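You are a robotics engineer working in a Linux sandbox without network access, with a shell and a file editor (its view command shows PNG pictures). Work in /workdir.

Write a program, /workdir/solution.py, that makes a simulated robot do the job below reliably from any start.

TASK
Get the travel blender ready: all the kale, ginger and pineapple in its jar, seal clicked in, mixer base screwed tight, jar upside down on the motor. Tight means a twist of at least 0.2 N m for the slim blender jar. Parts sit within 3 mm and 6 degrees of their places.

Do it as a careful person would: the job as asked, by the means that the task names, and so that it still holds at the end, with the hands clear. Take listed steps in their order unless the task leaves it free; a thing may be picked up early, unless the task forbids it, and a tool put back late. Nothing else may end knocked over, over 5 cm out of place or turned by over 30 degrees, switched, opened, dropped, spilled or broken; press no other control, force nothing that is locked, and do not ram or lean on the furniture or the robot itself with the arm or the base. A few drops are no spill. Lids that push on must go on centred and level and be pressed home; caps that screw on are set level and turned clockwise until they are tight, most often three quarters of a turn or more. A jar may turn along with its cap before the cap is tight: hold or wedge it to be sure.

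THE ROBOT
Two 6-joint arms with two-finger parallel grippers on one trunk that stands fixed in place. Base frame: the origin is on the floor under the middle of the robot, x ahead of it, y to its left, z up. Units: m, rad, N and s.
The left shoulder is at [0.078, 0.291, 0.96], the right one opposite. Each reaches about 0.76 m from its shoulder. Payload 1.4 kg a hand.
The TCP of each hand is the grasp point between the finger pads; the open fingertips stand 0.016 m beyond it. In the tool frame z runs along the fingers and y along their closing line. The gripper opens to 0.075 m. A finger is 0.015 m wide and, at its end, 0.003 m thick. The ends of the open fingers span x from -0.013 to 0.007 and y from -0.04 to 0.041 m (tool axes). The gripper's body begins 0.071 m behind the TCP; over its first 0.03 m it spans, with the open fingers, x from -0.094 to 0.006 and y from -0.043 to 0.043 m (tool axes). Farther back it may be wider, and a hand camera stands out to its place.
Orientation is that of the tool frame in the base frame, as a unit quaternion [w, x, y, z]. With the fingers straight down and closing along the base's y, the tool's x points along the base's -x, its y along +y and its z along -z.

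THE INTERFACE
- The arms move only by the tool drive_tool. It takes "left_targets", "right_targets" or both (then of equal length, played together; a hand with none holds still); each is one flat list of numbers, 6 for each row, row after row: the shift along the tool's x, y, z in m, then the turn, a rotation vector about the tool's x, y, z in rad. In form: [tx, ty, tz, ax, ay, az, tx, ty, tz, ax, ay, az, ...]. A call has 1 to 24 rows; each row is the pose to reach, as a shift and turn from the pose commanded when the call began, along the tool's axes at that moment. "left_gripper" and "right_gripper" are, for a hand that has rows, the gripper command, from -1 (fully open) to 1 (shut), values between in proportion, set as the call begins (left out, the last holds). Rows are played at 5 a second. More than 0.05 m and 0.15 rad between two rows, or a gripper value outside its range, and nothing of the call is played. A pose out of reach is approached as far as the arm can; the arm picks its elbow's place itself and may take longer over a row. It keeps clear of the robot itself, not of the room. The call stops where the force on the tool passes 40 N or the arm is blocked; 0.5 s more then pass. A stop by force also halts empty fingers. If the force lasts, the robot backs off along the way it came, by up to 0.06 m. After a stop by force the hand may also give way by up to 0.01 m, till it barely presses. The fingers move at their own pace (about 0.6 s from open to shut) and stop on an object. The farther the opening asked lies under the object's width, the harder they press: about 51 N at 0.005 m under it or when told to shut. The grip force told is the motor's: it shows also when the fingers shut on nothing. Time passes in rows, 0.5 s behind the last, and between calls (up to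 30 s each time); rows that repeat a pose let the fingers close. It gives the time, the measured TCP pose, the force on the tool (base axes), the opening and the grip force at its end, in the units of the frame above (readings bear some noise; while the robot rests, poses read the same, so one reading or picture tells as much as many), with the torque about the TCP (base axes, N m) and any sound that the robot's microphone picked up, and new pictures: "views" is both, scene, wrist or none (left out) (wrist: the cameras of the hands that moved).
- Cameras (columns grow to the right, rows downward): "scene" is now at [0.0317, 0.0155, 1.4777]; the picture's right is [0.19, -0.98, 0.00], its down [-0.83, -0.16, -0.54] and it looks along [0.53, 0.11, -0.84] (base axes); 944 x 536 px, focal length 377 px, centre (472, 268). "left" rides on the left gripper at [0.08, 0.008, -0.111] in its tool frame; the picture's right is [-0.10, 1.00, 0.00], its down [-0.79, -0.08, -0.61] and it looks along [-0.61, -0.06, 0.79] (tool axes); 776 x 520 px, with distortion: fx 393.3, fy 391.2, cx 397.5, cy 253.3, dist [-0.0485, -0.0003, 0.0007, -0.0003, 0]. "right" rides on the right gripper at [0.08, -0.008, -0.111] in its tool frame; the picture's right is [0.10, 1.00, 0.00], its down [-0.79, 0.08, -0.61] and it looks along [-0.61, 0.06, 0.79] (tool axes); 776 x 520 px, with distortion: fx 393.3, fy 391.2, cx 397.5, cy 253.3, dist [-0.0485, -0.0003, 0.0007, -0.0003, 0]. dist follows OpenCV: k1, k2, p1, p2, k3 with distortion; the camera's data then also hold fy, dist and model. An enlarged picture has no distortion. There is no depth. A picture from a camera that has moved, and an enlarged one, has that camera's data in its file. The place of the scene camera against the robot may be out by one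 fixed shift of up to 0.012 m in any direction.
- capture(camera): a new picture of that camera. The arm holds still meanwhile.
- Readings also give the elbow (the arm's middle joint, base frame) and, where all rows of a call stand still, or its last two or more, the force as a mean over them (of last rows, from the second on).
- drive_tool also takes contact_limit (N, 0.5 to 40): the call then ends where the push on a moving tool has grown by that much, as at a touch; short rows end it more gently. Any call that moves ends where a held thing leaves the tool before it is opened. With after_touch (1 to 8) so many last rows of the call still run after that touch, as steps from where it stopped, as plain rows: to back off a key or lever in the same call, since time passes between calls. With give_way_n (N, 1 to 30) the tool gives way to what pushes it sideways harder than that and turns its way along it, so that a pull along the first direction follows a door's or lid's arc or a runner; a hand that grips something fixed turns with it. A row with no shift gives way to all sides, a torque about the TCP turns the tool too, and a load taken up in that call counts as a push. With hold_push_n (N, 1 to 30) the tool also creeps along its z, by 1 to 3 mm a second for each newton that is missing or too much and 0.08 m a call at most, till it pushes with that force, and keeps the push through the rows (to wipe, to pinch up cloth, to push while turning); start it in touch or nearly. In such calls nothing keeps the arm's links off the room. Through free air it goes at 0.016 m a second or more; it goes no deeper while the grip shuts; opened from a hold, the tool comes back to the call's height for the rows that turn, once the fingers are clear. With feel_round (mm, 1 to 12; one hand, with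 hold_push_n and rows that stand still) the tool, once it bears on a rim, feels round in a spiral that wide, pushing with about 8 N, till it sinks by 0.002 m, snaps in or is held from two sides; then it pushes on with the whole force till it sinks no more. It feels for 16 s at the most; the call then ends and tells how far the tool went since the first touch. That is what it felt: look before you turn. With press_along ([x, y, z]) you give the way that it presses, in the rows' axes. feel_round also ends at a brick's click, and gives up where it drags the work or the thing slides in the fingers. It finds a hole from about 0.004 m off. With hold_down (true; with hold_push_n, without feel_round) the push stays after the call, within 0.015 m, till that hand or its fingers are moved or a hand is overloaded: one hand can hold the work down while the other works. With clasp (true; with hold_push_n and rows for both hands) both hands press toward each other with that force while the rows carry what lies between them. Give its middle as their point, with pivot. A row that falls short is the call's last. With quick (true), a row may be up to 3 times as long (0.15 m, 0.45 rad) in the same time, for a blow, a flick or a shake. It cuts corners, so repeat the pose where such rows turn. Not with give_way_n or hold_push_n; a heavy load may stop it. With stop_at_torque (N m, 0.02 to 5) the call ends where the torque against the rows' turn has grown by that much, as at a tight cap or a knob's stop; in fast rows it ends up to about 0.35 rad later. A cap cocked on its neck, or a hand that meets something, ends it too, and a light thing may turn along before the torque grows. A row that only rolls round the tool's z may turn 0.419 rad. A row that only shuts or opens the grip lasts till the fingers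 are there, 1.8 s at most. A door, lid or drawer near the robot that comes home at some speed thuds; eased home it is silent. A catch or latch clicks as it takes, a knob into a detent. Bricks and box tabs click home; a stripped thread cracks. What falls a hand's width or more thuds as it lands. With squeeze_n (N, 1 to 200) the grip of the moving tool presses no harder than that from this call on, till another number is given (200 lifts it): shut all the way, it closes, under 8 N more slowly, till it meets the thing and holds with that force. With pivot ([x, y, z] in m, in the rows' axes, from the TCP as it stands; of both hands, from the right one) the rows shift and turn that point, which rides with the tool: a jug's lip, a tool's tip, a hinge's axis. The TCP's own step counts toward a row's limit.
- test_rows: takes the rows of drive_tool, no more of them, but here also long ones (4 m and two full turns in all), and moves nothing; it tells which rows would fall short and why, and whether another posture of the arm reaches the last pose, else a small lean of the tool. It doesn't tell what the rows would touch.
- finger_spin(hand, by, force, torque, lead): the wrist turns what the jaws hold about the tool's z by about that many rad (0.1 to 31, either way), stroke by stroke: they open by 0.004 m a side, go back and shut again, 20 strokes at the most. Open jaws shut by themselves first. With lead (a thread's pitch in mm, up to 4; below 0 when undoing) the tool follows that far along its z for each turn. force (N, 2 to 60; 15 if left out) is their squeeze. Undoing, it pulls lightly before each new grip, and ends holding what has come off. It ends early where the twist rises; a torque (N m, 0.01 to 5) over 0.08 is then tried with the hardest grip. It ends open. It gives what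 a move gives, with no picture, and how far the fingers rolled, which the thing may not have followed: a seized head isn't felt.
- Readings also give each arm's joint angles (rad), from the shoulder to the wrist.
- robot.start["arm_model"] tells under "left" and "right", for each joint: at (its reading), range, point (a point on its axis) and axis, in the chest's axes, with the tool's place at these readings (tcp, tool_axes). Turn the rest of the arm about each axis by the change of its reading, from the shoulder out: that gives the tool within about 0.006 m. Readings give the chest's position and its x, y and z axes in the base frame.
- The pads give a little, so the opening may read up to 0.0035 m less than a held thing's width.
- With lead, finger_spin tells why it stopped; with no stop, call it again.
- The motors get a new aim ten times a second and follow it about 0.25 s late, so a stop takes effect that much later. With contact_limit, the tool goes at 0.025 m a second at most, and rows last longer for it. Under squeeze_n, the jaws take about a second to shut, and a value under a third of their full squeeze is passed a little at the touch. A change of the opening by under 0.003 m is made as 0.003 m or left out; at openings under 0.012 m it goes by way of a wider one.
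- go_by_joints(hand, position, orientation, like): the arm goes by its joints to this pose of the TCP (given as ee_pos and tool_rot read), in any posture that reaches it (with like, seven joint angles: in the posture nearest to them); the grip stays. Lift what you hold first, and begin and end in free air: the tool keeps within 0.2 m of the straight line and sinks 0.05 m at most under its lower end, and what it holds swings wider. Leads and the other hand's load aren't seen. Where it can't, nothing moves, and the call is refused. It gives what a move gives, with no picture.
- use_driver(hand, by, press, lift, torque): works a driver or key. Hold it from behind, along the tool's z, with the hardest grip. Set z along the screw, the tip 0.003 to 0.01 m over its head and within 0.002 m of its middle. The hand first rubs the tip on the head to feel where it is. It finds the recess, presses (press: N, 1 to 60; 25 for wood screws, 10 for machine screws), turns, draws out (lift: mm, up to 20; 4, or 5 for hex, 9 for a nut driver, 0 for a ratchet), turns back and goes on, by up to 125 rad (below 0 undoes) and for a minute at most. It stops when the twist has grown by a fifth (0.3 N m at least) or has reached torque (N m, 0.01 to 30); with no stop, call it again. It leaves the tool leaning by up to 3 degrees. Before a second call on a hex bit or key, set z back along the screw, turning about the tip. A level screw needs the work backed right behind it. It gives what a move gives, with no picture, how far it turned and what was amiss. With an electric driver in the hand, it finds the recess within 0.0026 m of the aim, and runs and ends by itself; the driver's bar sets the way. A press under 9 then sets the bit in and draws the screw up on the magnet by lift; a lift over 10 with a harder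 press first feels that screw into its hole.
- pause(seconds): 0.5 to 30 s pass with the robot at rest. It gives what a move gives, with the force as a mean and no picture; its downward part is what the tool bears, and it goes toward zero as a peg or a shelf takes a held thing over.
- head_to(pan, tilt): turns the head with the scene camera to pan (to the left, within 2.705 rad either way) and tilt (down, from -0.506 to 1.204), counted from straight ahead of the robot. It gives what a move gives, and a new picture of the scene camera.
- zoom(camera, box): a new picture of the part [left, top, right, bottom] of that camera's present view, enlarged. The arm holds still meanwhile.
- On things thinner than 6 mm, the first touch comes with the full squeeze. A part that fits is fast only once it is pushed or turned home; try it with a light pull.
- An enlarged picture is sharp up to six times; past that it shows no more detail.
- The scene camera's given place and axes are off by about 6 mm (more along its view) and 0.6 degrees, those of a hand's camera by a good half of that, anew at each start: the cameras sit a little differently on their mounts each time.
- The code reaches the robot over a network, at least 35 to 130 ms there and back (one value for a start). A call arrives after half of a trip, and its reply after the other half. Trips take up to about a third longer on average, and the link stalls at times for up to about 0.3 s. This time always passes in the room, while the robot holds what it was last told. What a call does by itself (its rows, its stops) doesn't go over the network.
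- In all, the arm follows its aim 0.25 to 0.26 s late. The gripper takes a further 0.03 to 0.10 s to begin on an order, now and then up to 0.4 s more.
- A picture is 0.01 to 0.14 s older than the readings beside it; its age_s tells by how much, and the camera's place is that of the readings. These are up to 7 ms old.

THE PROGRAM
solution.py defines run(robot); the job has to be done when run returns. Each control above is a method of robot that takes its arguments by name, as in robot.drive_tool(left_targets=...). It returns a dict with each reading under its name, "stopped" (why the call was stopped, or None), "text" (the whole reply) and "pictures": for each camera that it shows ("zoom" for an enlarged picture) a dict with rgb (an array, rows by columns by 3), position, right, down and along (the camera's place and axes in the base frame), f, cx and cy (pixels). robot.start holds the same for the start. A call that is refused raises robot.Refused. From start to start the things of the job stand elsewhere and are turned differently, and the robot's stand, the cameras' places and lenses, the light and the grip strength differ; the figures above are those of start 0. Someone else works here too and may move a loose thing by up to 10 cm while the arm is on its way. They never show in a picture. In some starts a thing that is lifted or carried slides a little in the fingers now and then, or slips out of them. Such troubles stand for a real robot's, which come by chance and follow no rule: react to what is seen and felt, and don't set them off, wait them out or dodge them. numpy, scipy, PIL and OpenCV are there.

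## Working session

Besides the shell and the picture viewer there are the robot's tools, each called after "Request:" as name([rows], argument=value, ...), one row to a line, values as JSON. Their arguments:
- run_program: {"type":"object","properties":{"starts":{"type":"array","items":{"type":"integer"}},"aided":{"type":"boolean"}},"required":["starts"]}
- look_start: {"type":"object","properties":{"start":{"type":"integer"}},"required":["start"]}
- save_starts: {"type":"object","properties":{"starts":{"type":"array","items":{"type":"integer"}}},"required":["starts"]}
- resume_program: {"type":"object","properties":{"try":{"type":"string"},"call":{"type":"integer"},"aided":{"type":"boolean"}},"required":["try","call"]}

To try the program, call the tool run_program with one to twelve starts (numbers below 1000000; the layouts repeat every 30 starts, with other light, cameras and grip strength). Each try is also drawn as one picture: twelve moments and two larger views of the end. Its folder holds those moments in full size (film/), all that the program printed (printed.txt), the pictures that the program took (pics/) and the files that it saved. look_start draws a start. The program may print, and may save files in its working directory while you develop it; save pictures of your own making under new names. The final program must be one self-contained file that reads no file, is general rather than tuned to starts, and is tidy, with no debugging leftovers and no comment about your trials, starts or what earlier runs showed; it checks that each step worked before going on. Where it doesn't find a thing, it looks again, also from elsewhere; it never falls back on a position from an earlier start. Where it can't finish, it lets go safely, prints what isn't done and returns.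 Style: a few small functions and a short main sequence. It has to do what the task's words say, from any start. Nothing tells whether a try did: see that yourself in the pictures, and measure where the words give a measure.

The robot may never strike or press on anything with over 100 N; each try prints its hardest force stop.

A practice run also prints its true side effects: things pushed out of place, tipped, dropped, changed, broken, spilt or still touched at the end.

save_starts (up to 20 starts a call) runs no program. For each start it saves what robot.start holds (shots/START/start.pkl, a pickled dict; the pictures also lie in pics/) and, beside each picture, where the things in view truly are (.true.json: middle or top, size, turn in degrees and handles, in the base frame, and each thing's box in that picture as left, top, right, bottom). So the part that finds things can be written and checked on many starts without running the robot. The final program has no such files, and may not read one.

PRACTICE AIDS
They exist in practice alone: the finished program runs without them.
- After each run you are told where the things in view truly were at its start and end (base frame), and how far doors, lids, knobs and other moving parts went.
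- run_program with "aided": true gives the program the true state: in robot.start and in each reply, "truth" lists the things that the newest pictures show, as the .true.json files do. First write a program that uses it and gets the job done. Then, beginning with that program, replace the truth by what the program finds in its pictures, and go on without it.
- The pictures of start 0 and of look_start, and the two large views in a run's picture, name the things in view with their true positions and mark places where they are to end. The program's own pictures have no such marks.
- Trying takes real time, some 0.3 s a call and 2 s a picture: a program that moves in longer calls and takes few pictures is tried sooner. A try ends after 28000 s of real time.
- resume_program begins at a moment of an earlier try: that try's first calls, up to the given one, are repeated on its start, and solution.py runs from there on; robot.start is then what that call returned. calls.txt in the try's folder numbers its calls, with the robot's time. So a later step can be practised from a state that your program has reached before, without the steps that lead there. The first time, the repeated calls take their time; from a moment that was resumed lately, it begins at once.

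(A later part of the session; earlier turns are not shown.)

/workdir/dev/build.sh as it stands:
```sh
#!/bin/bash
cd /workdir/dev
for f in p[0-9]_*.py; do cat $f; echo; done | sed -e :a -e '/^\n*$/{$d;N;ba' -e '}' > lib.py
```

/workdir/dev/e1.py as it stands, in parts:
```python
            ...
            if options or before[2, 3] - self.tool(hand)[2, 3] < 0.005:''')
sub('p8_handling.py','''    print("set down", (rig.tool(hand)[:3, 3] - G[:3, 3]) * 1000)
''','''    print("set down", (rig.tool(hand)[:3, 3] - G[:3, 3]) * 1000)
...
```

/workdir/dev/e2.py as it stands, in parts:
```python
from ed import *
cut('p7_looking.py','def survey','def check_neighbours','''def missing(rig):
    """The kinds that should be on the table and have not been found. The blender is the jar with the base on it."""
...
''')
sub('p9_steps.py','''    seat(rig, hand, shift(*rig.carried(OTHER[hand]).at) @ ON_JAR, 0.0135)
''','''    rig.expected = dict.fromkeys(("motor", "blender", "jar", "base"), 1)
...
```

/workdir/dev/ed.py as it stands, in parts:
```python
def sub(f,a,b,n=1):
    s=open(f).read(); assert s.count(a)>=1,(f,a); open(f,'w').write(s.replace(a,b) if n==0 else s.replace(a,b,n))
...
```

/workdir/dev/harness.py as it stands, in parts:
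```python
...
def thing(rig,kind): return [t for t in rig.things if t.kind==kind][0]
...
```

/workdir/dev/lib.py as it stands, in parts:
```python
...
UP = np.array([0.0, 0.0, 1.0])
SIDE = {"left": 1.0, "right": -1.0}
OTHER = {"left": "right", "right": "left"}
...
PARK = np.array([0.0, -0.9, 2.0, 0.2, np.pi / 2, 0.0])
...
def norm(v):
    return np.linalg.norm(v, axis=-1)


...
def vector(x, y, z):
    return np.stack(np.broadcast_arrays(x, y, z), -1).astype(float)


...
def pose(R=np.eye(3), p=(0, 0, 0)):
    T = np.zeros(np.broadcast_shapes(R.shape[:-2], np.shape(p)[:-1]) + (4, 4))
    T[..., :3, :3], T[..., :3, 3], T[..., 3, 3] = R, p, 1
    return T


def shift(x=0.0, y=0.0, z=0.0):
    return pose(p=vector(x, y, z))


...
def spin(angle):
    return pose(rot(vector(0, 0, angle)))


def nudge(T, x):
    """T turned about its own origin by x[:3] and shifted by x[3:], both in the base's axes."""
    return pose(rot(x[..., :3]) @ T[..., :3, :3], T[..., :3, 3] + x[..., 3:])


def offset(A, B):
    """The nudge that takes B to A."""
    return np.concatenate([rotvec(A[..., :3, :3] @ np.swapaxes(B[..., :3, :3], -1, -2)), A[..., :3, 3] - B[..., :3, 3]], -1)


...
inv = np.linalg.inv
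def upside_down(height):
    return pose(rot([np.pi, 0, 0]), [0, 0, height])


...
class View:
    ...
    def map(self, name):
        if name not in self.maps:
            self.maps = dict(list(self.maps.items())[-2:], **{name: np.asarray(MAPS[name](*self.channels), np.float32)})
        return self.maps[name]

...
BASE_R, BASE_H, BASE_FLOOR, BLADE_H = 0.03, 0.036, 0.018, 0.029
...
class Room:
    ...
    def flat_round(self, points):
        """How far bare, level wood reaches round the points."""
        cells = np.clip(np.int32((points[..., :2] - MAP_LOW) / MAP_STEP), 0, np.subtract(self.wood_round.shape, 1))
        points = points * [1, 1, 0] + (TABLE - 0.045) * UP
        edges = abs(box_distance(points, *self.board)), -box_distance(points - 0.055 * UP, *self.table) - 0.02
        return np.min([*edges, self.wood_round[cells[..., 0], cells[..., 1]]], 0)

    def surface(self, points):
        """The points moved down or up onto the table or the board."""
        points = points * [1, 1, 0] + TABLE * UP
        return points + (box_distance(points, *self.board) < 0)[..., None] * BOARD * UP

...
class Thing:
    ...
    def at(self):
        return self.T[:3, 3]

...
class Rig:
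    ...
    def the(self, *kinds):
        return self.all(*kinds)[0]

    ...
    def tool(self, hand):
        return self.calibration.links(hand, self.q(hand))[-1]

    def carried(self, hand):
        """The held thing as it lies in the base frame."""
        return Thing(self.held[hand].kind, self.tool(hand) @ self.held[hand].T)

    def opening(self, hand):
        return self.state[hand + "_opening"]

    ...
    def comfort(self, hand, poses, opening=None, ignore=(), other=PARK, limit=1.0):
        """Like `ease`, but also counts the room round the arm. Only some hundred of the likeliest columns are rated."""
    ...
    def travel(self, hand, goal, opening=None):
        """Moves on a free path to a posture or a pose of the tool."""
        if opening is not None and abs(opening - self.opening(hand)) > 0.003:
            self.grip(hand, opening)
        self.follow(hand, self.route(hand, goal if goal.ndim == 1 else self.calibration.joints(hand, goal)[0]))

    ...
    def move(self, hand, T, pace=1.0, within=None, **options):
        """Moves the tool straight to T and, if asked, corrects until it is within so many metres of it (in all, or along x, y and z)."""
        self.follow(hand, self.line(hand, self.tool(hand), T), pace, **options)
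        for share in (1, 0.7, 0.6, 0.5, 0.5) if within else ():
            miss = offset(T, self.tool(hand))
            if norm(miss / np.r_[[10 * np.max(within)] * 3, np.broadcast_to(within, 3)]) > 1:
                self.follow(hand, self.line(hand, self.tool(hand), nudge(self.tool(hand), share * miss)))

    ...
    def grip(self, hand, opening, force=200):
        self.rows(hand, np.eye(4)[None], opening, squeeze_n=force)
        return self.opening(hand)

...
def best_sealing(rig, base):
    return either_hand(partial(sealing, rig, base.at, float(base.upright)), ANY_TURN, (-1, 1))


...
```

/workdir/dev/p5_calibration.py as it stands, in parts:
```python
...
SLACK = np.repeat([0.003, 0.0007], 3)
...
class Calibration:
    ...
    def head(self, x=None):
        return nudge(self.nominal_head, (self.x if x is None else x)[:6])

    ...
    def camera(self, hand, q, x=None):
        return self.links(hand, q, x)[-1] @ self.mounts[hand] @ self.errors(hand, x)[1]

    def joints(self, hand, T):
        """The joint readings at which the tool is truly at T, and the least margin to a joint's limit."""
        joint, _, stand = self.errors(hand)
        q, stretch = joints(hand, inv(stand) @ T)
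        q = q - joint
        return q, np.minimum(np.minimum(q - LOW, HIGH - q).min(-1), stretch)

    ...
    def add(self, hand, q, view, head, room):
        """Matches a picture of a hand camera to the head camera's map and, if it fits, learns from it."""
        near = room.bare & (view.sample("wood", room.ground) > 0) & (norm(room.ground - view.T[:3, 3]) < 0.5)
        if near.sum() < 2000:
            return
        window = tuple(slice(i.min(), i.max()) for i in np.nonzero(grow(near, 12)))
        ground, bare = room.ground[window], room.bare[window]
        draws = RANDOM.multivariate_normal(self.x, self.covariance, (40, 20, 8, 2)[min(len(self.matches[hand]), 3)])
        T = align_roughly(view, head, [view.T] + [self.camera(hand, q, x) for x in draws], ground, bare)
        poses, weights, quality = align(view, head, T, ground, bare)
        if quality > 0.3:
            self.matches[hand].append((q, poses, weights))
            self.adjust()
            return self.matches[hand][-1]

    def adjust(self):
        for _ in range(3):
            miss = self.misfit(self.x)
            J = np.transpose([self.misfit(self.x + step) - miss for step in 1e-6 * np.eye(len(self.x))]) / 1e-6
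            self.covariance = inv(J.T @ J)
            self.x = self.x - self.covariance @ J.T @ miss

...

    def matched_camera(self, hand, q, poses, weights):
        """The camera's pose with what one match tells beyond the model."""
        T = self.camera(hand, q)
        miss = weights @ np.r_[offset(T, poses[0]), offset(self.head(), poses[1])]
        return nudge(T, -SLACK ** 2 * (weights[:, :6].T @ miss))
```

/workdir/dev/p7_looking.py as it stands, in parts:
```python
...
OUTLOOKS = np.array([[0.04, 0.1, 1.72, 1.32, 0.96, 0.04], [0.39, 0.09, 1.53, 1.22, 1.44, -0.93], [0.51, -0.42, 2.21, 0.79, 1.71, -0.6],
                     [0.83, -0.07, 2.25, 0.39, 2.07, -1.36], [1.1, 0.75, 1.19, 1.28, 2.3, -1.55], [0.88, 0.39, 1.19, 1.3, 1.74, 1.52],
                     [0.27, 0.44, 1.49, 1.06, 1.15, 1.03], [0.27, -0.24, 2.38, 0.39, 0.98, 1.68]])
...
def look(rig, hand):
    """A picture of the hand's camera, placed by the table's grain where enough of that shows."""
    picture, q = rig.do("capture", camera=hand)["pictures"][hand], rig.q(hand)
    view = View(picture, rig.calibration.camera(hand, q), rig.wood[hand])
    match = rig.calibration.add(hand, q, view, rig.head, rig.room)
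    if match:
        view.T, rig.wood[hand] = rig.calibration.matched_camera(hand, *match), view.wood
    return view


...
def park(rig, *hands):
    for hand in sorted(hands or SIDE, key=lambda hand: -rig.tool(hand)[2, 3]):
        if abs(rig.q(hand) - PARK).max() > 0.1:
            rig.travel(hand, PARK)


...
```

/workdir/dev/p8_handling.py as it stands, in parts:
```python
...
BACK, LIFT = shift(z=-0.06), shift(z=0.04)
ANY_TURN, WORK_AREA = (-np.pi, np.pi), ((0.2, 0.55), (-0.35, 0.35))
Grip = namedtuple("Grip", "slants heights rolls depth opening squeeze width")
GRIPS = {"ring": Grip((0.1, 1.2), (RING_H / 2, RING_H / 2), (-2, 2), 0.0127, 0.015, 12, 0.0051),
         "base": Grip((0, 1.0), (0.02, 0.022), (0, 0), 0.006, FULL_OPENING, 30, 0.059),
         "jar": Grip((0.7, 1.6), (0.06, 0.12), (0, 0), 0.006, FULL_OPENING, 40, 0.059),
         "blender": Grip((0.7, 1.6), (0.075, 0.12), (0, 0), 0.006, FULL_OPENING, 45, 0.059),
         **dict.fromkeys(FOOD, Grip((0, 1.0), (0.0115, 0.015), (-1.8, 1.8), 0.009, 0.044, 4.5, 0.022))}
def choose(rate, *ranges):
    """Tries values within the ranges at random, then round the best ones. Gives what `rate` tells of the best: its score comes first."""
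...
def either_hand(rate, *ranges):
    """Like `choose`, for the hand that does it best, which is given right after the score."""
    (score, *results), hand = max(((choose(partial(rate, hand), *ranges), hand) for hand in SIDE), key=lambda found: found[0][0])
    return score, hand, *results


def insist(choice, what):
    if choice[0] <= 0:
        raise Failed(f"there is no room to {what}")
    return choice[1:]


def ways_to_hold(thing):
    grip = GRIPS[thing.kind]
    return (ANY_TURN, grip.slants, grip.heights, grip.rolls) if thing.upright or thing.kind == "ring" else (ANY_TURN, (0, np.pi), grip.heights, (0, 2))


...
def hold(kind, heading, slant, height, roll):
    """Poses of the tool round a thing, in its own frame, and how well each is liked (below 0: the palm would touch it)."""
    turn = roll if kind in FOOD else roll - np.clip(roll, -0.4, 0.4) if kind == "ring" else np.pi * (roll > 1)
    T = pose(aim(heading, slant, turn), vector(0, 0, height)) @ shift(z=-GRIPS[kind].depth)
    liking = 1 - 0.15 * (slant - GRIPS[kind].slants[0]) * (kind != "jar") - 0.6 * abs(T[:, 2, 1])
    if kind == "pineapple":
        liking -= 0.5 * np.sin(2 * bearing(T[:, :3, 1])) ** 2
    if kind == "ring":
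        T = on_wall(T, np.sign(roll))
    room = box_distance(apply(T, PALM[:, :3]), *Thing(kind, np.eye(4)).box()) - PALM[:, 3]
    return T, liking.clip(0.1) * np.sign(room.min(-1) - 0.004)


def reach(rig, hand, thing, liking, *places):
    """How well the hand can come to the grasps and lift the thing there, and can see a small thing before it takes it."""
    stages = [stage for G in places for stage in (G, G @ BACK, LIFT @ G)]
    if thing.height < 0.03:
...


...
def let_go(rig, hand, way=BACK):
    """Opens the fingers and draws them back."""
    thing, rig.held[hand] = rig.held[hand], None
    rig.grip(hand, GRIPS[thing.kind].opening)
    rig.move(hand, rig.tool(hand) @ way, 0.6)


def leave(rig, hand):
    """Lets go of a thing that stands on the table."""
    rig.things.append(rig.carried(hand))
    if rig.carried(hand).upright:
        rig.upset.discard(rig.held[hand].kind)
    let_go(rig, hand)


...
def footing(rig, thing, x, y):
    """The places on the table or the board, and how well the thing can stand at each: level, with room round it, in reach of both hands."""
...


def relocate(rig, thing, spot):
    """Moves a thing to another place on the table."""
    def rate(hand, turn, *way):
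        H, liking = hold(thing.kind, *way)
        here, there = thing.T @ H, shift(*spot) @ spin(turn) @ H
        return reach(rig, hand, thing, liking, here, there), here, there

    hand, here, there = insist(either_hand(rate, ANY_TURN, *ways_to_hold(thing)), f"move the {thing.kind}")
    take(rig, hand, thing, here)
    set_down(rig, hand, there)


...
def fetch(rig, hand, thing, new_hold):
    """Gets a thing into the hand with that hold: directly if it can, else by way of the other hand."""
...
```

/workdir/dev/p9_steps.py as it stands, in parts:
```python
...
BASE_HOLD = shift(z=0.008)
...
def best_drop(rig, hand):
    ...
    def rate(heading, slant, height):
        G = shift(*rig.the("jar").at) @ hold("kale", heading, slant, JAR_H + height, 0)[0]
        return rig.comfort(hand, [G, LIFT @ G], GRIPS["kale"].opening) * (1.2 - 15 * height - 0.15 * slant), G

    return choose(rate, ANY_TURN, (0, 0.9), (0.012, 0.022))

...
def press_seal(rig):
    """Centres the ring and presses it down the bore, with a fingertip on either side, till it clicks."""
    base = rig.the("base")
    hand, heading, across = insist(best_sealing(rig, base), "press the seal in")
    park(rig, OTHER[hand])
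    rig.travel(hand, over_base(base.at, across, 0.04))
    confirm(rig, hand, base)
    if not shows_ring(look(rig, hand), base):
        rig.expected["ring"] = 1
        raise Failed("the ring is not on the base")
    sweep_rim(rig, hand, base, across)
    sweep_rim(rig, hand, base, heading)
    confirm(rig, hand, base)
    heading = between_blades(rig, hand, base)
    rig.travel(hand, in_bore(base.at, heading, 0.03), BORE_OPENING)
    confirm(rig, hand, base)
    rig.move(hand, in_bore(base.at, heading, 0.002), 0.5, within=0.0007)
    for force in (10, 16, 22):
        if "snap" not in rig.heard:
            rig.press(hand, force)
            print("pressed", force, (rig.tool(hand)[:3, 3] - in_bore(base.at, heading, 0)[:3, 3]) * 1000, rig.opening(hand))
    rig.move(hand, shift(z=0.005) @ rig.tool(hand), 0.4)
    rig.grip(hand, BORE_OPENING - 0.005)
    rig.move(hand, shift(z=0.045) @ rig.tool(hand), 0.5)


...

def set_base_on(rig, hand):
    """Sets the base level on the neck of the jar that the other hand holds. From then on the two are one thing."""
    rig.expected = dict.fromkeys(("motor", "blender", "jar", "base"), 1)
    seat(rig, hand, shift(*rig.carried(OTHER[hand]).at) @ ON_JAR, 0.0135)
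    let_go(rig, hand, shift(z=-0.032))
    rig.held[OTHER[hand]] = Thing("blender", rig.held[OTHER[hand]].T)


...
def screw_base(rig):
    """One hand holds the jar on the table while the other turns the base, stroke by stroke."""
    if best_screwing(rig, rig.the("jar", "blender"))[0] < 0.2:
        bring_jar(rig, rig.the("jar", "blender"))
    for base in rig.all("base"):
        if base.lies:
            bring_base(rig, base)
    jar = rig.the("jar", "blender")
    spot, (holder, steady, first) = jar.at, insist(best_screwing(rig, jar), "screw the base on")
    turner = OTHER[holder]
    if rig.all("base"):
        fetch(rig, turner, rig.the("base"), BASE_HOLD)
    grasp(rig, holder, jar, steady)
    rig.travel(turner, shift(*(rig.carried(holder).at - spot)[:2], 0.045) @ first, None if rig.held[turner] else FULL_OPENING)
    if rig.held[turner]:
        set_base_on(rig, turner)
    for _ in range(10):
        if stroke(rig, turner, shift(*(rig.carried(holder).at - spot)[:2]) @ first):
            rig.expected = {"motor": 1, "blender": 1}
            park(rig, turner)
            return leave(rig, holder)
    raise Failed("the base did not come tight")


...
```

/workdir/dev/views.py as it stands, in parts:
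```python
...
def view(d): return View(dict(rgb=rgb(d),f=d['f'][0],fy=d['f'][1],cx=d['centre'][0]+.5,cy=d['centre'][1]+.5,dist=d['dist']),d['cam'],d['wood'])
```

```bash
cd /workdir/dev; mkdir -p bak6; cp p*.py bak6/; cat ed.py; cat > /tmp/e.py <<'EOF'
from ed import *
sub('p5_calibration.py','''        """Matches a picture of a hand camera to the head camera's map and, if it fits, learns from it."""''',
'''        """Matches a picture of a hand camera to the head camera's map. If it fits, learns from it and gives the camera's pose."""''')
sub('p5_calibration.py','''        if quality > 0.3:
            self.matches[hand].append((q, poses, weights))
            self.adjust()
            return self.matches[hand][-1]
''','''        if quality < 0.3:
            return None
        self.matches[hand].append((q, poses, weights))
        self.adjust()
        T = self.camera(hand, q)
        miss = weights @ np.r_[offset(T, poses[0]), offset(self.head(), poses[1])]
        if norm(miss) < 7:
            return nudge(T, -SLACK ** 2 * (weights[:, :6].T @ miss))
        print("outlier match", norm(miss))
        if len(self.matches[hand]) > len(OUTLOOKS):
            self.matches[hand].pop()
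            self.adjust()
        return None
''')
sub('p5_calibration.py','''        if near.sum() < 2000:
            return
''','''        if near.sum() < 2000:
            return None
''')
s=open('p5_calibration.py').read(); s=s[:s.index('\n    def matched_camera')]; open('p5_calibration.py','w').write(s)
sub('p7_looking.py','''    match = rig.calibration.add(hand, q, view, rig.head, rig.room)
    if match:
        view.T, rig.wood[hand] = rig.calibration.matched_camera(hand, *match), view.wood
''','''    matched = rig.calibration.add(hand, q, view, rig.head, rig.room)
    if matched is not None:
        view.T, rig.wood[hand] = matched, view.wood
''')
# leave
sub('p8_handling.py','''    rig.things.append(rig.carried(hand))
    if rig.carried(hand).upright:
        rig.upset.discard(rig.held[hand].kind)
    let_go(rig, hand)
''','''    thing = rig.carried(hand)
    thing.T = shift(*rig.room.surface(thing.middle)) @ (np.eye(4) if thing.T[2, 2] > 0 else upside_down(thing.height))
    rig.things.append(thing)
    if thing.upright:
        rig.upset.discard(thing.kind)
    let_go(rig, hand)
''')
sub('p8_handling.py','''    rig.grip(hand, GRIPS[thing.kind].opening)
    rig.move(hand, rig.tool(hand) @ way, 0.6)
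''','''    rig.grip(hand, min(GRIPS[thing.kind].opening, rig.opening(hand) + 0.016))
    rig.move(hand, rig.tool(hand) @ way, 0.6)
''')
sub('p9_steps.py','''(1.2 - 15 * height - 0.15 * slant), G

    return choose(rate, ANY_TURN, (0, 0.9), (0.012, 0.022))''','''(1.26 - 15 * height - 0.15 * slant), G

    return choose(rate, ANY_TURN, (0, 0.9), (0.016, 0.024))''')
# lying base either way up
sub('p8_handling.py','''    """Moves a thing to another place on the table."""
    def rate(hand, turn, *way):
        H, liking = hold(thing.kind, *way)
        here, there = thing.T @ H, shift(*spot) @ spin(turn) @ H
        return reach(rig, hand, thing, liking, here, there), here, there

    hand, here, there = insist(either_hand(rate, ANY_TURN, *ways_to_hold(thing)), f"move the {thing.kind}")
''','''    """Stands a thing on another place of the table. A base that has fallen over may be stood on either end."""
    def rate(hand, turn, flip, *way):
        H, liking = hold(thing.kind, *way)
        way_up = np.where(flip[:, None, None] > 0.5, upside_down(thing.height), np.eye(4))
        here, there = thing.T @ H, shift(*spot) @ spin(turn) @ way_up @ H
        return reach(rig, hand, thing, liking, here, there), here, there

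    flips = 0, int(thing.kind == "base" and thing.lies)
    hand, here, there = insist(either_hand(rate, ANY_TURN, flips, *ways_to_hold(thing)), f"move the {thing.kind}")
''')
sub('p8_handling.py','''"base": Grip((0, 1.0), (0.02, 0.022),''','''"base": Grip((0, 1.2), (0.02, 0.03),''')
sub('p8_handling.py','''    if kind == "pineapple":
        liking''','''    if kind == "base":
        liking -= 25 * (height - GRIPS[kind].heights[0])
    if kind == "pineapple":
        liking''')
sub('p8_handling.py','''    park(rig, OTHER[hand])
    rig.travel(hand, G @ BACK, GRIPS[thing.kind].opening)''','''    if not rig.held[OTHER[hand]]:
        park(rig, OTHER[hand])
    rig.travel(hand, G @ BACK, GRIPS[thing.kind].opening)''')
sub('p9_steps.py','''def set_base_on(rig, hand):''','''def stand_by(rig, hand, jar, steady):
    """Holds the base low over a free place, where it comes to no harm, while the other hand goes to the jar."""
    def rate(x, y, turn):
        spots, limit = footing(rig, base, x, y)
        G = shift(*(spots + 0.03 * UP).T) @ spin(turn) @ upside_down(BASE_H) @ inv(base.T)
        limit = np.minimum(limit, SIDE[hand] * (y - jar.at[1]) / 0.15 - 0.4)
        for other in rig.calibration.joints(OTHER[hand], np.array([steady, steady @ BACK]))[0]:
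            limit = rig.comfort(hand, [G], other=other, limit=limit)
        return limit, G

    base = rig.held[hand]
    score, G = choose(rate, *WORK_AREA, ANY_TURN)
    print("stand by", score, G[:3, 3], jar.at)
    rig.travel(hand, G if score > 0.3 else PARK)


def set_base_on(rig, hand):''')
sub('p9_steps.py','''        fetch(rig, turner, rig.the("base"), BASE_HOLD)
''','''        fetch(rig, turner, rig.the("base"), BASE_HOLD)
        stand_by(rig, turner, jar, steady)
''')
EOF
PYTHONPATH=. python3 /tmp/e.py && ./build.sh; cat harness.py; cat fake.py | head -80; cat dry.sh
```

```text
def sub(f,a,b,n=1):
    s=open(f).read(); assert s.count(a)>=1,(f,a); open(f,'w').write(s.replace(a,b) if n==0 else s.replace(a,b,n))
def cut(f,a,b,new):
    s=open(f).read(); i=s.index(a); j=s.index(b,i) if b else len(s); open(f,'w').write(s[:i]+new+s[j:])
"""Development harness: logging, checkpoints."""
import sys,os,pickle,time
os.environ['OMP_NUM_THREADS']='1'; os.environ['OPENBLAS_NUM_THREADS']='1'
import lib
from lib import *
cv2.setNumThreads(1)
np.set_printoptions(precision=4,suppress=True,linewidth=200)
class Logged:
    def __init__(s,robot,n=0): s._r=robot; s.n=n; s.start=robot.start; s.Refused=robot.Refused; s.truth={}; s.verbose=False; s.seen={}
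    def __getattr__(s,name):
        f=getattr(s._r,name)
        def g(**k):
            r=f(**k); s.n+=1
            for t in r.get('truth',[]): s.truth[t['name']]=t
            if r.get('truth'):
                s.last_truth=r['truth']; s.seen.update({(t['name'],tuple(t['centre'])):t for t in r['truth']})
            if notes(r) or r.get('stopped'): print('  [%d]'%s.n,name,{a:b for a,b in k.items() if 'targets' not in a},'->',r.get('stopped'),notes(r))
            return r
        return g
def notes(r): return ' | '.join(l for l in r['text'].split('\n') if not l.startswith(('left_','right_','time:','chest','head pan','left joints allow','right joints allow','taken')) and 'of its own' not in l)[:400]
def checkpoint(rig,name,**extra):
    robot=rig.robot; maps=rig.head.maps,rig.head.channels; rig.robot=None; rig.head.maps={}; rig.head.channels=None; rig.state.pop('pictures',None)
    pickle.dump((rig,robot.n,extra),open(name+'.pkl','wb')); rig.robot=robot; rig.head.maps,rig.head.channels=maps
    print('CHECKPOINT',name,'call',robot.n)
def restore(robot,path):
    lib.Rig0=getattr(lib,'Rig0',lib.Rig); rig,n,extra=pickle.load(open(path,'rb')); h=rig.head
    rig.head=View(dict(rgb=h.rgb,f=h.f[0],cx=h.centre[0]+.5,cy=h.centre[1]+.5),h.T)
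    rig.heard=getattr(rig,'heard',''); rig.remembered=getattr(rig,'remembered',[]); rig.upset=getattr(rig,'upset',set())
    if not hasattr(rig,'expected'): rig.expected={'motor':1,'jar':1,'base':1,'ring':1,**FOOD}; rig.doubted=[]; rig.room=Room(rig.head)
    if robot: rig.robot=Logged(robot,n); rig.state.update(robot.start)
    return rig,extra
def headzoom(rig,P,r):
    w=rig.head; f0=rig.lens['f']; c=np.array([rig.lens['cx'],rig.lens['cy']])
    X=apply(inv(w.T),np.array(P,float)); u,v=X[:2]/X[2]*f0+c; s=max(f0*r/X[2],536/12)
    p=rig.do('zoom',camera='scene',box=[int(u-s*944/536),int(v-s),int(u+s*944/536),int(v+s)])['pictures']['zoom']
    return View(p,w.T,w.wood)
def spheres_on(rig,v,hands=SIDE):
    im=np.clip(v.rgb*1.6,0,255).astype(np.uint8)
    for h in hands:
        for p,r in zip(*rig.spheres(h,rig.q(h))):
            z=apply(inv(v.T),p)[2]
            if z>0.05: cv2.circle(im,tuple(np.int32(v.project(p).clip(-9999,9999))),int(r*v.f[0]/z),(255,0,255),1)
    return im
def put(name,im): cv2.imwrite(name+'.png',im[...,::-1])
def thing(rig,kind): return [t for t in rig.things if t.kind==kind][0]
def wristzoom(rig,hand,P,r):
    T=rig.calibration.camera(hand,rig.q(hand)); X=apply(inv(T),np.array(P,float)); u,v=X[:2]/X[2]*392+(397,253); s=max(392*r/X[2],44)
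    u=np.clip(u,s*1.5,776-s*1.5); v=np.clip(v,s,520-s)
    p=rig.do('zoom',camera=hand,box=[int(u-s*1.49),int(v-s),int(u+s*1.49),int(v+s)])['pictures']['zoom']
    N=chain(hand,rig.q(hand))[-1]@rig.calibration.mounts[hand]
    return View(p,T@inv(N)@camera_pose(p),rig.wood[hand])
SHOTS=[]
def shot(v,label='',gain=1.4,w=520):
    im=v if isinstance(v,np.ndarray) else v.rgb
    im=cv2.resize(np.clip(im*float(gain),0,255).astype(np.uint8),(w,int(w*im.shape[0]/im.shape[1])),interpolation=cv2.INTER_AREA); im=np.pad(im,((0,max(0,int(w*0.675)-im.shape[0])),(0,0),(0,0)))[:int(w*0.675)]
    cv2.putText(im,'%d %s'%(len(SHOTS),label),(4,16),0,0.55,(255,0,255),2); SHOTS.append(im)
    ims=SHOTS+[0*im]*(-len(SHOTS)%3)
    for k in range(0,len(ims),12): put('sheet%d'%(k//12),np.vstack([np.hstack(ims[i:i+3]) for i in range(k,min(k+12,len(ims)),3)]))
def tell(rig,*names):
    for n in names:
        for k,t in rig.robot.truth.items():
            if n in k: print('    truth',k,t['centre'],t['size'],'yaw',t['yaw'],'tilt',t['tilt'],t['foot_top_z'])
def status(rig,hand,label=''):
    s=rig.state; T=rig.tool(hand)
    print(label,'[%d] t=%.0f'%(rig.robot.n,s['time']),hand,T[:3,3].round(4),'open',s[hand+'_opening'],'ff',s[hand+'_finger_force'],'F',s[hand+'_force'],'M',s[hand+'_wrist_torque'])
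def heading_to(hand,p): return bearing(np.array(p)-[0.06,0.3*SIDE[hand],0])
def track(rig,hand,label=''):
    """true blender pose against the model"""
    rig.do('capture',camera='scene'); rig.do('capture',camera=hand); t=rig.robot.truth; a,j=np.array(t['small mixer base']['centre']),np.array(t['slim blender jar']['centre'])
    b=rig.held[hand]; B=rig.tool(hand)@b.T; ax=unit(j-a); R=rig.tool(hand)[:3,:3]
    print(label,'[%d] t=%.0f'%(rig.robot.n,rig.state['time']),'jar-model in blender frame',(B[:3,:3].T@(j-apply(B,[0,0,BLENDER_H-JAR_H/2]))*1000).round(1),'tool: jar',(apply(inv(rig.tool(hand)),j)*1000).round(1),'axis',(R.T@ax).round(3),'model',b.T[:3,2].round(3),'down',(-R[2]).round(2),'open',rig.opening(hand),rig.state[hand+'_finger_force'])
KEY={'kale':'kale','ginger':'nub','pineapple':'pineapple','ring':'seal','base':'mixer','jar':'jar','motor':'motor','blender':'jar'}
def true_things(rig):
    """all things from the newest scene + wrist pictures"""
    return rig.robot.last_truth
def compare(rig,truth):
    out=[]
    for t in rig.things:
        c=[np.array(u['centre']) for u in truth if KEY.get(t.kind,'?') in u['name']]
        if c: d=min(((t.at+t.height/2*UP-p) for p in c),key=norm); out.append((t.kind,d*1000))
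    m=np.median([d for _,d in out],0); print('offset',m.round(1),' '.join('%s(%.0f,%.0f)'%(k[:3],*(d-m)[:2]) for k,d in out))
"""kinematic dry run of the planning"""
from harness import *
import glob,traceback
class Fake:
    def __init__(s,rig): s.rig=rig; s.n=0; s.t=0; s.start={}; s.low=[]; s.Refused=KeyError
    def drive_tool(s,**k):
        rig=s.rig; h='left' if 'left_targets' in k else 'right'; r=np.reshape(k[h+'_targets'],(-1,6)); s.n+=1; s.t+=0.2*len(r)+0.65
        assert len(r)<=24
        P=pose(rot(r[:,3:]),r[:,:3]); d=norm(offset(P,np.r_[np.eye(4)[None],P[:-1]]).reshape(-1,2,3)); assert (d<[0.15,0.05]).all(),d
        q,m=joints(h,chain(h,rig.q(h))[-1]@P[-1]); out={h+'_joint angles':np.insert(q,2,0),'stopped':None,h+'_wrist_torque':[0,0,1],OTHER[h]+'_wrist_torque':[0,0,-1]}
        if h+'_gripper' in k:
            o=(1-k[h+'_gripper'])/2*0.075; out[h+'_opening']=o if o>0 else {4.5:0.022,12:0.004}.get(k.get('squeeze_n'),0.059)
        if 'hold_push_n' in k: out['heard']='snap'
        if 'stop_at_torque' in k:
            s.strokes=getattr(s,'strokes',0)+1
            if s.strokes>4: out.update({'stopped':'torque',h+'_joint angles':rig.state[h+'_joint angles']})
        return out
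def dry(run,steps=None,verbose=False):
    rig,e=restore(None,run+'/cal.pkl'); rig.robot=Fake(rig); rig.room=Room(rig.head); log=[]
    lib.look=lib.close_up=lambda *a:None
    lib.shows_ring=lambda *a:True; lib.check_hold=lambda *a:0; lib.measure=lambda rig,v,t:(True,t.T)
    def seat(rig,hand,goal,d):
        G=goal @ spin(bearing((inv(goal) @ rig.carried(hand).T)[:3, 0])) @ inv(rig.held[hand].T); rig.move(hand,shift(z=d+0.008)@G); rig.move(hand,G)
    lib.seat=seat
    def set_down(rig,hand,G): rig.travel(hand,LIFT@G); rig.move(hand,G); leave(rig,hand)
    lib.set_down=set_down
    lib.confirm=lambda *a:np.eye(4)
    def viewpoints(rig): park(rig); return []
    lib.viewpoints=viewpoints
    def survey(rig,**w): park(rig)
    lib.survey=survey
    def insist(c,what):
        log.append('%s %s%.2f'%(what,c[1][0].upper() if isinstance(c[1],str) else '',c[0])); return INSIST(c,what)
    lib.insist=insist
    t=time.process_time()
    for step in steps or (fill_jar,fit_seal,screw_base,mount):
        try: step(rig)
        except Failed as e: log.append('FAILED %s: %s'%(step.__name__,e)); log.append(str([f.name for f in traceback.extract_tb(e.__traceback__)][1:])); break
        if step is fill_jar: log.append('jar at %s'%rig.the('jar').at.round(2))
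        if step is fit_seal: log.append('base at %s'%rig.the('base').at.round(2))
    food=[float(l.split()[-1].strip('LR!')) for l in log if l.startswith(('take the food','reach over the jar'))]
    print(int(run.split('start')[1])%30,'cpu %.0f t %.0f'%(time.process_time()-t,rig.robot.t),'food %.2f |'%min(food+[9]),' | '.join(l.replace('the ','') for l in log if not l.startswith(('take the food','reach over the jar'))),flush=True)
    return rig
INSIST=lib.insist
CALS={int(r.split('start')[1].split('/')[0])%30:r[:-8] for r in sorted(glob.glob('/workdir/runs/*/cal.pkl')) if int(r.split('/')[3][:3])>=32}
if __name__=='__main__':
    lib.print=lambda *a:None
    for k in [int(a) for a in sys.argv[1:]] or sorted(CALS): dry(CALS[k])
#!/bin/bash
cd /workdir/dev; ./build.sh; a=(); b=(); i=0; for k in "$@"; do if ((i%2)); then b+=($k); else a+=($k); fi; ((i++)); done
python3 fake.py ${a[@]} > /tmp/a.txt 2>&1 & if ((${#b[@]})); then python3 fake.py ${b[@]} > /tmp/b.txt 2>&1; else : > /tmp/b.txt; fi; wait; cat /tmp/a.txt /tmp/b.txt | sort -n -s
```

```bash
cd /workdir/dev; sed -i "s/    lib.print=lambda \*a:None/    lib.print=lambda *a:(print(*a) if a[0]=='stand by' else None)/" fake.py; sed -i "s/lib.shows_ring=lambda/lib.shows_base=lib.shows_ring=lambda/" fake.py; python3 - <<'EOF'
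import glob
print(sorted({int(r.split('start')[1].split('/')[0])%30 for r in glob.glob('/workdir/runs/*/cal.pkl') if int(r.split('/')[3][:3])>=32}))
EOF
time timeout 560 ./dry.sh 0 1 2 3 4 5 6 7 8 9 2>&1 | cut -c1-420
```

```text
[0, 1, 2, 3, 4, 5, 6, 7, 8, 9, 10, 11, 12, 13, 14, 15, 16, 17, 18, 19, 20, 21, 22, 23, 24, 25, 26, 27, 28, 29]
Traceback (most recent call last):
  File "/workdir/dev/fake.py", line 48, in <module>
    for k in [int(a) for a in sys.argv[1:]] or sorted(CALS): dry(CALS[k])
                                                             ~~~^^^^^^^^^
  File "/workdir/dev/fake.py", line 37, in dry
    try: step(rig)
         ~~~~^^^^^
  File "/workdir/dev/lib.py", line 1539, in fit_seal
    lay_seal(rig)
    ~~~~~~~~^^^^^
  File "/workdir/dev/lib.py", line 1463, in lay_seal
    examine_ring(rig, ring)
    ~~~~~~~~~~~~^^^^^^^^^^^
  File "/workdir/dev/lib.py", line 1452, in examine_ring
    fits = [fit(views, SHAPES["ring"], shift(*sink * ray) @ ring.T, [0.15, 0.15, 0, 0.004, 0.004, 0.004]) for sink in (0, REST / 2, REST)]
            ~~~^^^^^^^^^^^^^^^^^^^^^^^^^^^^^^^^^^^^^^^^^^^^^^^^^^^^^^^^^^^^^^^^^^^^^^^^^^^^^^^^^^^^^^^^^^
  File "/workdir/dev/lib.py", line 313, in fit
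    scores = np.mean([contrast(view, shape, T, poses, width) for view in views], 0) - 0.002 * norm(tries / np.add(spread, 1e-9)) ** 2
                      ~~~~~~~~^^^^^^^^^^^^^^^^^^^^^^^^^^^^^^
  File "/workdir/dev/lib.py", line 292, in contrast
    eye = apply(inv(T), view.T[:3, 3])
                        ^^^^^^
AttributeError: 'NoneType' object has no attribute 'T'
Traceback (most recent call last):
  File "/workdir/dev/fake.py", line 48, in <module>
    for k in [int(a) for a in sys.argv[1:]] or sorted(CALS): dry(CALS[k])
                                                             ~~~^^^^^^^^^
  File "/workdir/dev/fake.py", line 37, in dry
    try: step(rig)
         ~~~~^^^^^
  File "/workdir/dev/lib.py", line 1539, in fit_seal
    lay_seal(rig)
    ~~~~~~~~^^^^^
  File "/workdir/dev/lib.py", line 1463, in lay_seal
    examine_ring(rig, ring)
    ~~~~~~~~~~~~^^^^^^^^^^^
  File "/workdir/dev/lib.py", line 1452, in examine_ring
    fits = [fit(views, SHAPES["ring"], shift(*sink * ray) @ ring.T, [0.15, 0.15, 0, 0.004, 0.004, 0.004]) for sink in (0, REST / 2, REST)]
            ~~~^^^^^^^^^^^^^^^^^^^^^^^^^^^^^^^^^^^^^^^^^^^^^^^^^^^^^^^^^^^^^^^^^^^^^^^^^^^^^^^^^^^^^^^^^^
  File "/workdir/dev/lib.py", line 313, in fit
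    scores = np.mean([contrast(view, shape, T, poses, width) for view in views], 0) - 0.002 * norm(tries / np.add(spread, 1e-9)) ** 2
                      ~~~~~~~~^^^^^^^^^^^^^^^^^^^^^^^^^^^^^^
  File "/workdir/dev/lib.py", line 292, in contrast
    eye = apply(inv(T), view.T[:3, 3])
                        ^^^^^^
AttributeError: 'NoneType' object has no attribute 'T'
real	0m22.791s
user	0m37.181s
sys	0m2.969s
```

```bash
cd /workdir/dev; python3 - <<'EOF'
from ed import *
sub('fake.py',"    lib.seat=seat\n","""    lib.seat=seat
    lib.examine_ring=lambda *a:None; lib.between_blades=lambda rig,hand,base:best_sealing(rig,base)[2]
    def stroke(rig,hand,G): rig.move(hand,shift(z=0.03)@G); return True
    lib.stroke=stroke
""")
EOF
time timeout 570 ./dry.sh 0 1 2 3 4 5 6 7 8 9 2>&1 | cut -c1-420
```

```text
stand by 0.310507796035553 [0.2334 0.324  0.798 ] [0.3295 0.2169 0.752 ]
0 cpu 40 t 314 food 0.91 | stand jar R0.89 | move jar L1.00 | jar at [0.33 0.22 0.75] | stand base R0.94 | move base R0.96 | move ring R0.76 | press seal in R1.00 | base at [ 0.43 -0.07  0.74] | screw base on R0.79 | take base 0.99 | hand base over 0.77 | reach over motor L0.96 | take blender 1.00 | hand blender over 0.93
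stand by 0.24008773600023958 [0.2593 0.3215 0.81  ] [0.2904 0.2254 0.752 ]
stand by 0.32258886995734515 [0.3766 0.2678 0.798 ] [0.3135 0.1594 0.752 ]
stand by 0.4288685642718868 [0.2297 0.3243 0.798 ] [0.2862 0.1703 0.752 ]
stand by 0.5633042852632114 [0.2765 0.3053 0.81  ] [0.3439 0.1608 0.752 ]
stand by 0.14283955447084162 [0.2666 0.3223 0.81  ] [0.3692 0.2407 0.752 ]
stand by -0.1714462768219997 [0.2552 0.3359 0.798 ] [0.3071 0.2845 0.752 ]
stand by 0.20700448986723463 [0.2338 0.3302 0.798 ] [0.3017 0.2391 0.752 ]
stand by 0.14922569003140684 [0.2458 0.3287 0.81  ] [0.37   0.2463 0.752 ]
1 cpu 15 t 145 food 1.01 | stand jar R0.90 | move jar L1.00 | jar at [0.31 0.23 0.75] | move ring R0.34 | FAILED fit_seal: fingers did not close on ring | ['fit_seal', 'lay_seal', 'take', 'grasp', 'close_on']
2 cpu 28 t 289 food 0.91 | stand jar R0.87 | move jar L1.00 | jar at [0.29 0.23 0.75] | move ring R0.97 | press seal in L0.92 | base at [0.4  0.11 0.74] | screw base on R0.77 | take base 0.95 | hand base over 0.86 | reach over motor L1.00 | take blender 1.00 | hand blender over 0.93
3 cpu 30 t 304 food 0.99 | stand jar R0.84 | move jar L1.00 | jar at [0.37 0.24 0.75] | stand base L0.94 | move base L0.96 | move ring R0.89 | press seal in L1.00 | base at [0.41 0.02 0.74] | screw base on R0.93 | take base 0.98 | hand base over 0.83 | reach over motor L0.97 | take blender 1.00 | hand blender over 0.91
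4 cpu 34 t 302 food 0.94 | stand jar R0.86 | move jar L1.00 | jar at [0.31 0.16 0.75] | stand base R0.96 | move base R0.97 | move ring R0.87 | press seal in R1.00 | base at [ 0.46 -0.17  0.74] | screw base on R0.69 | take base 0.98 | hand base over 0.61 | reach over motor L0.94 | take blender 1.00 | hand blender over 0.92
5 cpu 30 t 305 food 0.89 | stand jar R0.83 | move jar L1.00 | jar at [0.31 0.28 0.75] | stand base L0.96 | move base R0.94 | move ring R0.99 | press seal in L1.00 | base at [0.31 0.05 0.74] | screw base on R0.86 | take base 0.98 | hand base over 0.81 | reach over motor L0.96 | take blender 0.99 | hand blender over 0.90
6 cpu 32 t 293 food 0.94 | stand jar R0.87 | move jar L1.00 | jar at [0.29 0.17 0.75] | move ring R0.97 | press seal in L1.00 | base at [ 0.31 -0.04  0.74] | screw base on R0.56 | take base 0.98 | hand base over 0.67 | reach over motor L0.97 | take blender 1.00 | hand blender over 0.92
7 cpu 29 t 276 food 0.92 | stand jar R0.86 | move jar L1.00 | jar at [0.3  0.24 0.75] | move ring R0.89 | press seal in L1.00 | base at [0.31 0.06 0.74] | screw base on R0.80 | take base 0.99 | hand base over 0.73 | reach over motor L0.95 | take blender 1.00 | hand blender over 0.93
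8 cpu 46 t 297 food 0.94 | stand jar R0.64 | move jar L1.00 | jar at [0.34 0.16 0.75] | move ring L0.49 | press seal in L0.84 | base at [0.5  0.32 0.74] | screw base on R0.86 | take base 0.98 | put base down 0.94 | take base 0.98 | hand base over 0.78 | reach over motor L0.99 | take blender 1.00 | hand blender over 0.95
9 cpu 36 t 289 food 1.01 | stand jar R0.86 | move jar L1.00 | jar at [0.37 0.25 0.75] | stand base L0.94 | move base L0.94 | move ring R0.91 | press seal in L1.00 | base at [0.41 0.01 0.74] | screw base on R0.94 | take base 0.99 | hand base over 0.79 | reach over motor L0.97 | take blender 0.99 | hand blender over 0.90
real	3m25.445s
user	5m46.746s
sys	0m15.864s
```

```bash
cd /workdir/dev; python3 - <<'EOF'
from ed import *
sub('p9_steps.py','''        spots, limit = footing(rig, base, x, y)
        G = shift(*(spots + 0.03 * UP).T) @ spin(turn) @ upside_down(BASE_H) @ inv(base.T)
        limit = np.minimum(limit, SIDE[hand] * (y - jar.at[1]) / 0.15 - 0.4)
''','''        spots = rig.room.surface(jar.at + vector(x, SIDE[hand] * y, 0))
        G, limit = shift(*(spots + 0.03 * UP).T) @ spin(turn) @ upside_down(BASE_H) @ inv(base.T), rig.room.flat_round(spots) / 0.05
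''')
sub('p9_steps.py','''    score, G = choose(rate, *WORK_AREA, ANY_TURN)
    print("stand by"''','''    score, G = choose(rate, (-0.1, 0.2), (0.12, 0.25), ANY_TURN)
    print("stand by"''')
sub('fake.py',"{4.5:0.022,12:0.004}","{4.5:0.022,12:0.0052}")
EOF
time timeout 570 ./dry.sh 0 1 2 5 9 13 18 22 27 28 29 20 2>&1 | cut -c1-420
```

```text
stand by 1.0 [0.3788 0.3855 0.798 ] [0.3295 0.2169 0.752 ]
0 cpu 24 t 316 food 0.91 | stand jar R0.89 | move jar L1.00 | jar at [0.33 0.22 0.75] | stand base R0.94 | move base R0.96 | move ring R0.76 | press seal in R1.00 | base at [ 0.43 -0.07  0.74] | screw base on R0.79 | take base 0.99 | hand base over 0.77 | reach over motor L0.96 | take blender 1.00 | hand blender over 0.91
stand by 1.0 [0.4053 0.3633 0.798 ] [0.3069 0.2262 0.752 ]
stand by 1.0 [0.2884 0.4726 0.798 ] [0.3543 0.2471 0.752 ]
stand by 1.0 [ 0.2519 -0.3905  0.798 ] [ 0.3333 -0.2142  0.752 ]
stand by 1.0 [0.3839 0.3684 0.798 ] [0.2868 0.2295 0.752 ]
stand by 1.0 [0.3582 0.3349 0.798 ] [0.2923 0.1767 0.752 ]
stand by 1.0 [0.3748 0.3842 0.798 ] [0.3063 0.229  0.752 ]
stand by 1.0 [0.3591 0.3769 0.798 ] [0.4048 0.1932 0.752 ]
stand by 0.5215980112552643 [0.2859 0.2651 0.798 ] [0.3701 0.1451 0.74  ]
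stand by 0.7697579937689716 [0.235  0.3972 0.798 ] [0.2887 0.2765 0.74  ]
stand by 0.48325803130865097 [ 0.5495 -0.2915  0.798 ] [ 0.415  -0.1353  0.74  ]
stand by 1.0 [0.3765 0.3063 0.798 ] [0.3707 0.137  0.752 ]
1 cpu 21 t 276 food 1.01 | stand jar R0.90 | move jar L1.00 | jar at [0.31 0.23 0.75] | move ring R0.34 | press seal in R0.92 | base at [ 0.49 -0.11  0.74] | screw base on R0.86 | take base 0.99 | hand base over 0.80 | reach over motor L0.96 | take blender 1.00 | hand blender over 0.93
2 cpu 23 t 287 food 0.91 | stand jar R0.86 | move jar L1.00 | jar at [0.31 0.23 0.75] | move ring R0.97 | press seal in L0.80 | base at [0.4  0.11 0.74] | screw base on R0.71 | take base 0.92 | hand base over 0.86 | reach over motor L1.00 | take blender 0.99 | hand blender over 0.91
5 cpu 22 t 287 food 0.91 | stand jar R0.69 | move jar L1.00 | jar at [0.4  0.19 0.75] | stand base L0.93 | move base R0.94 | move ring R0.99 | press seal in L1.00 | base at [ 0.38 -0.02  0.74] | screw base on R0.60 | take base 0.99 | hand base over 0.82 | reach over motor L0.96 | take blender 1.00 | hand blender over 0.91
9 cpu 29 t 295 food 1.00 | stand jar R0.85 | move jar L1.00 | jar at [0.35 0.25 0.75] | stand base L0.94 | move base L0.95 | move ring R0.92 | press seal in L1.00 | base at [0.4  0.03 0.74] | screw base on R0.88 | take base 0.99 | hand base over 0.84 | reach over motor L0.97 | take blender 0.99 | hand blender over 0.86
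13 cpu 29 t 278 food 0.91 | stand jar R0.82 | move jar R1.00 | jar at [0.37 0.15 0.74] | move ring R0.97 | press seal in R1.00 | base at [ 0.33 -0.39  0.74] | screw base on R0.47 | take base 0.99 | hand base over 0.72 | reach over motor R0.98 | take blender 1.00 | hand blender over 0.92
18 cpu 30 t 295 food 1.01 | stand jar L0.87 | move jar R1.00 | jar at [ 0.33 -0.21  0.75] | stand base R0.90 | move base R0.93 | move ring R0.97 | press seal in R1.00 | base at [ 0.49 -0.12  0.74] | screw base on L0.88 | take base 0.91 | hand base over 0.94 | reach over motor R1.00 | take blender 1.00 | hand blender over 0.96
20 cpu 25 t 302 food 0.93 | stand jar R0.83 | move jar L1.00 | jar at [0.37 0.14 0.75] | stand base R0.94 | move base R0.48 | move ring R0.97 | press seal in R1.00 | base at [ 0.37 -0.08  0.74] | screw base on R0.87 | take base 0.99 | hand base over 0.83 | reach over motor L0.95 | take blender 1.00 | hand blender over 0.92
22 cpu 25 t 308 food 0.91 | stand jar R0.87 | move jar L1.00 | jar at [0.29 0.28 0.74] | move ring R0.97 | press seal in R1.00 | base at [ 0.36 -0.23  0.74] | screw base on R0.48 | take base 0.99 | hand base over 0.83 | reach over motor R1.00 | take blender 1.00 | hand blender over 0.90
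27 cpu 21 t 290 food 0.92 | stand jar R0.84 | move jar L1.00 | jar at [0.29 0.23 0.75] | move ring R0.96 | press seal in L1.00 | base at [0.37 0.01 0.74] | screw base on R0.62 | take base 0.99 | hand base over 0.82 | reach over motor L0.97 | take blender 1.00 | hand blender over 0.91
28 cpu 28 t 292 food 0.91 | stand jar L0.78 | move jar L1.00 | jar at [ 0.42 -0.14  0.74] | move ring R0.97 | press seal in R1.00 | base at [ 0.51 -0.22  0.74] | screw base on L0.72 | take base 0.98 | put base down 0.96 | take base 0.95 | hand base over 0.78 | reach over motor L0.97 | take blender 1.00 | hand blender over 0.93
29 cpu 22 t 309 food 0.93 | stand jar R0.85 | move jar L1.00 | jar at [0.29 0.18 0.75] | stand base R0.94 | move base R0.48 | move ring R0.96 | press seal in R1.00 | base at [ 0.38 -0.09  0.74] | screw base on R0.65 | take base 0.99 | hand base over 0.70 | reach over motor L0.97 | take blender 1.00 | hand blender over 0.93
real	2m50.441s
user	5m27.829s
sys	0m8.017s
```

```bash
cd /workdir/dev; grep -n "CHECKP\|  ! \|Trying" /workdir/runs/067_start322/log.txt | cut -c1-160 | head -30; grep -n "CHECKP\|  ! \|Trying" /workdir/runs/067_start320/log.txt | cut -c1-160 | head -30
```

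```text
3:[ 50 108s]  CHECKPOINT cal call 50
114:[218 378s]  CHECKPOINT fill_jar call 218
162:[293 486s]  CHECKPOINT fit_seal call 293
197:[331 546s]      ! grasp call 331 the left hand lost its hold
198:[331 546s]  Trying again, since the left hand lost its hold.
208:[339 551s]       ! relocate call 339 there is no room to move the base
209:[339 551s]  Trying again, since there is no room to move the base.
219:[345 566s]       ! relocate call 345 there is no room to move the base
220:[345 566s]  Trying again, since there is no room to move the base.
230:[351 580s]       ! relocate call 351 there is no room to move the base
231:[351 580s]  Trying again, since there is no room to move the base.
241:[357 594s]       ! relocate call 357 there is no room to move the base
242:[357 594s]  Trying again, since there is no room to move the base.
252:[363 607s]       ! relocate call 363 there is no room to move the base
253:[363 607s]  Trying again, since there is no room to move the base.
263:[369 622s]       ! relocate call 369 there is no room to move the base
264:[369 622s]  Trying again, since there is no room to move the base.
274:[375 638s]       ! relocate call 375 there is no room to move the base
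275:[375 638s]  Trying again, since there is no room to move the base.
3:[ 50 108s]  CHECKPOINT cal call 50
56:[118 243s]        ! grasp call 118 the jar has been moved
57:[118 243s]  Trying again, since the jar has been moved.
77:[177 460s]     ! survey call 177 the jar was not found
78:[177 460s]  Trying again, since the jar was not found.
85:[235 687s]     ! survey call 235 the ginger was not found
86:[235 687s]  Trying again, since the ginger was not found.
175:[371 926s]  CHECKPOINT fill_jar call 371
189:[381 942s]         ! grasp call 381 the base is not where it was seen
190:[381 942s]  Trying again, since the base is not where it was seen.
200:[388 950s]       ! relocate call 388 there is no room to move the base
201:[388 950s]  Trying again, since there is no room to move the base.
211:[394 957s]       ! relocate call 394 there is no room to move the base
212:[394 957s]  Trying again, since there is no room to move the base.
222:[400 966s]       ! relocate call 400 there is no room to move the base
223:[400 966s]  Trying again, since there is no room to move the base.
233:[406 974s]       ! relocate call 406 there is no room to move the base
234:[406 974s]  Trying again, since there is no room to move the base.
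244:[412 981s]       ! relocate call 412 there is no room to move the base
245:[412 981s]  Trying again, since there is no room to move the base.
255:[418 988s]       ! relocate call 418 there is no room to move the base
256:[418 988s]  Trying again, since there is no room to move the base.
266:[424 995s]       ! relocate call 424 there is no room to move the base
267:[424 995s]  Trying again, since there is no room to move the base.
```

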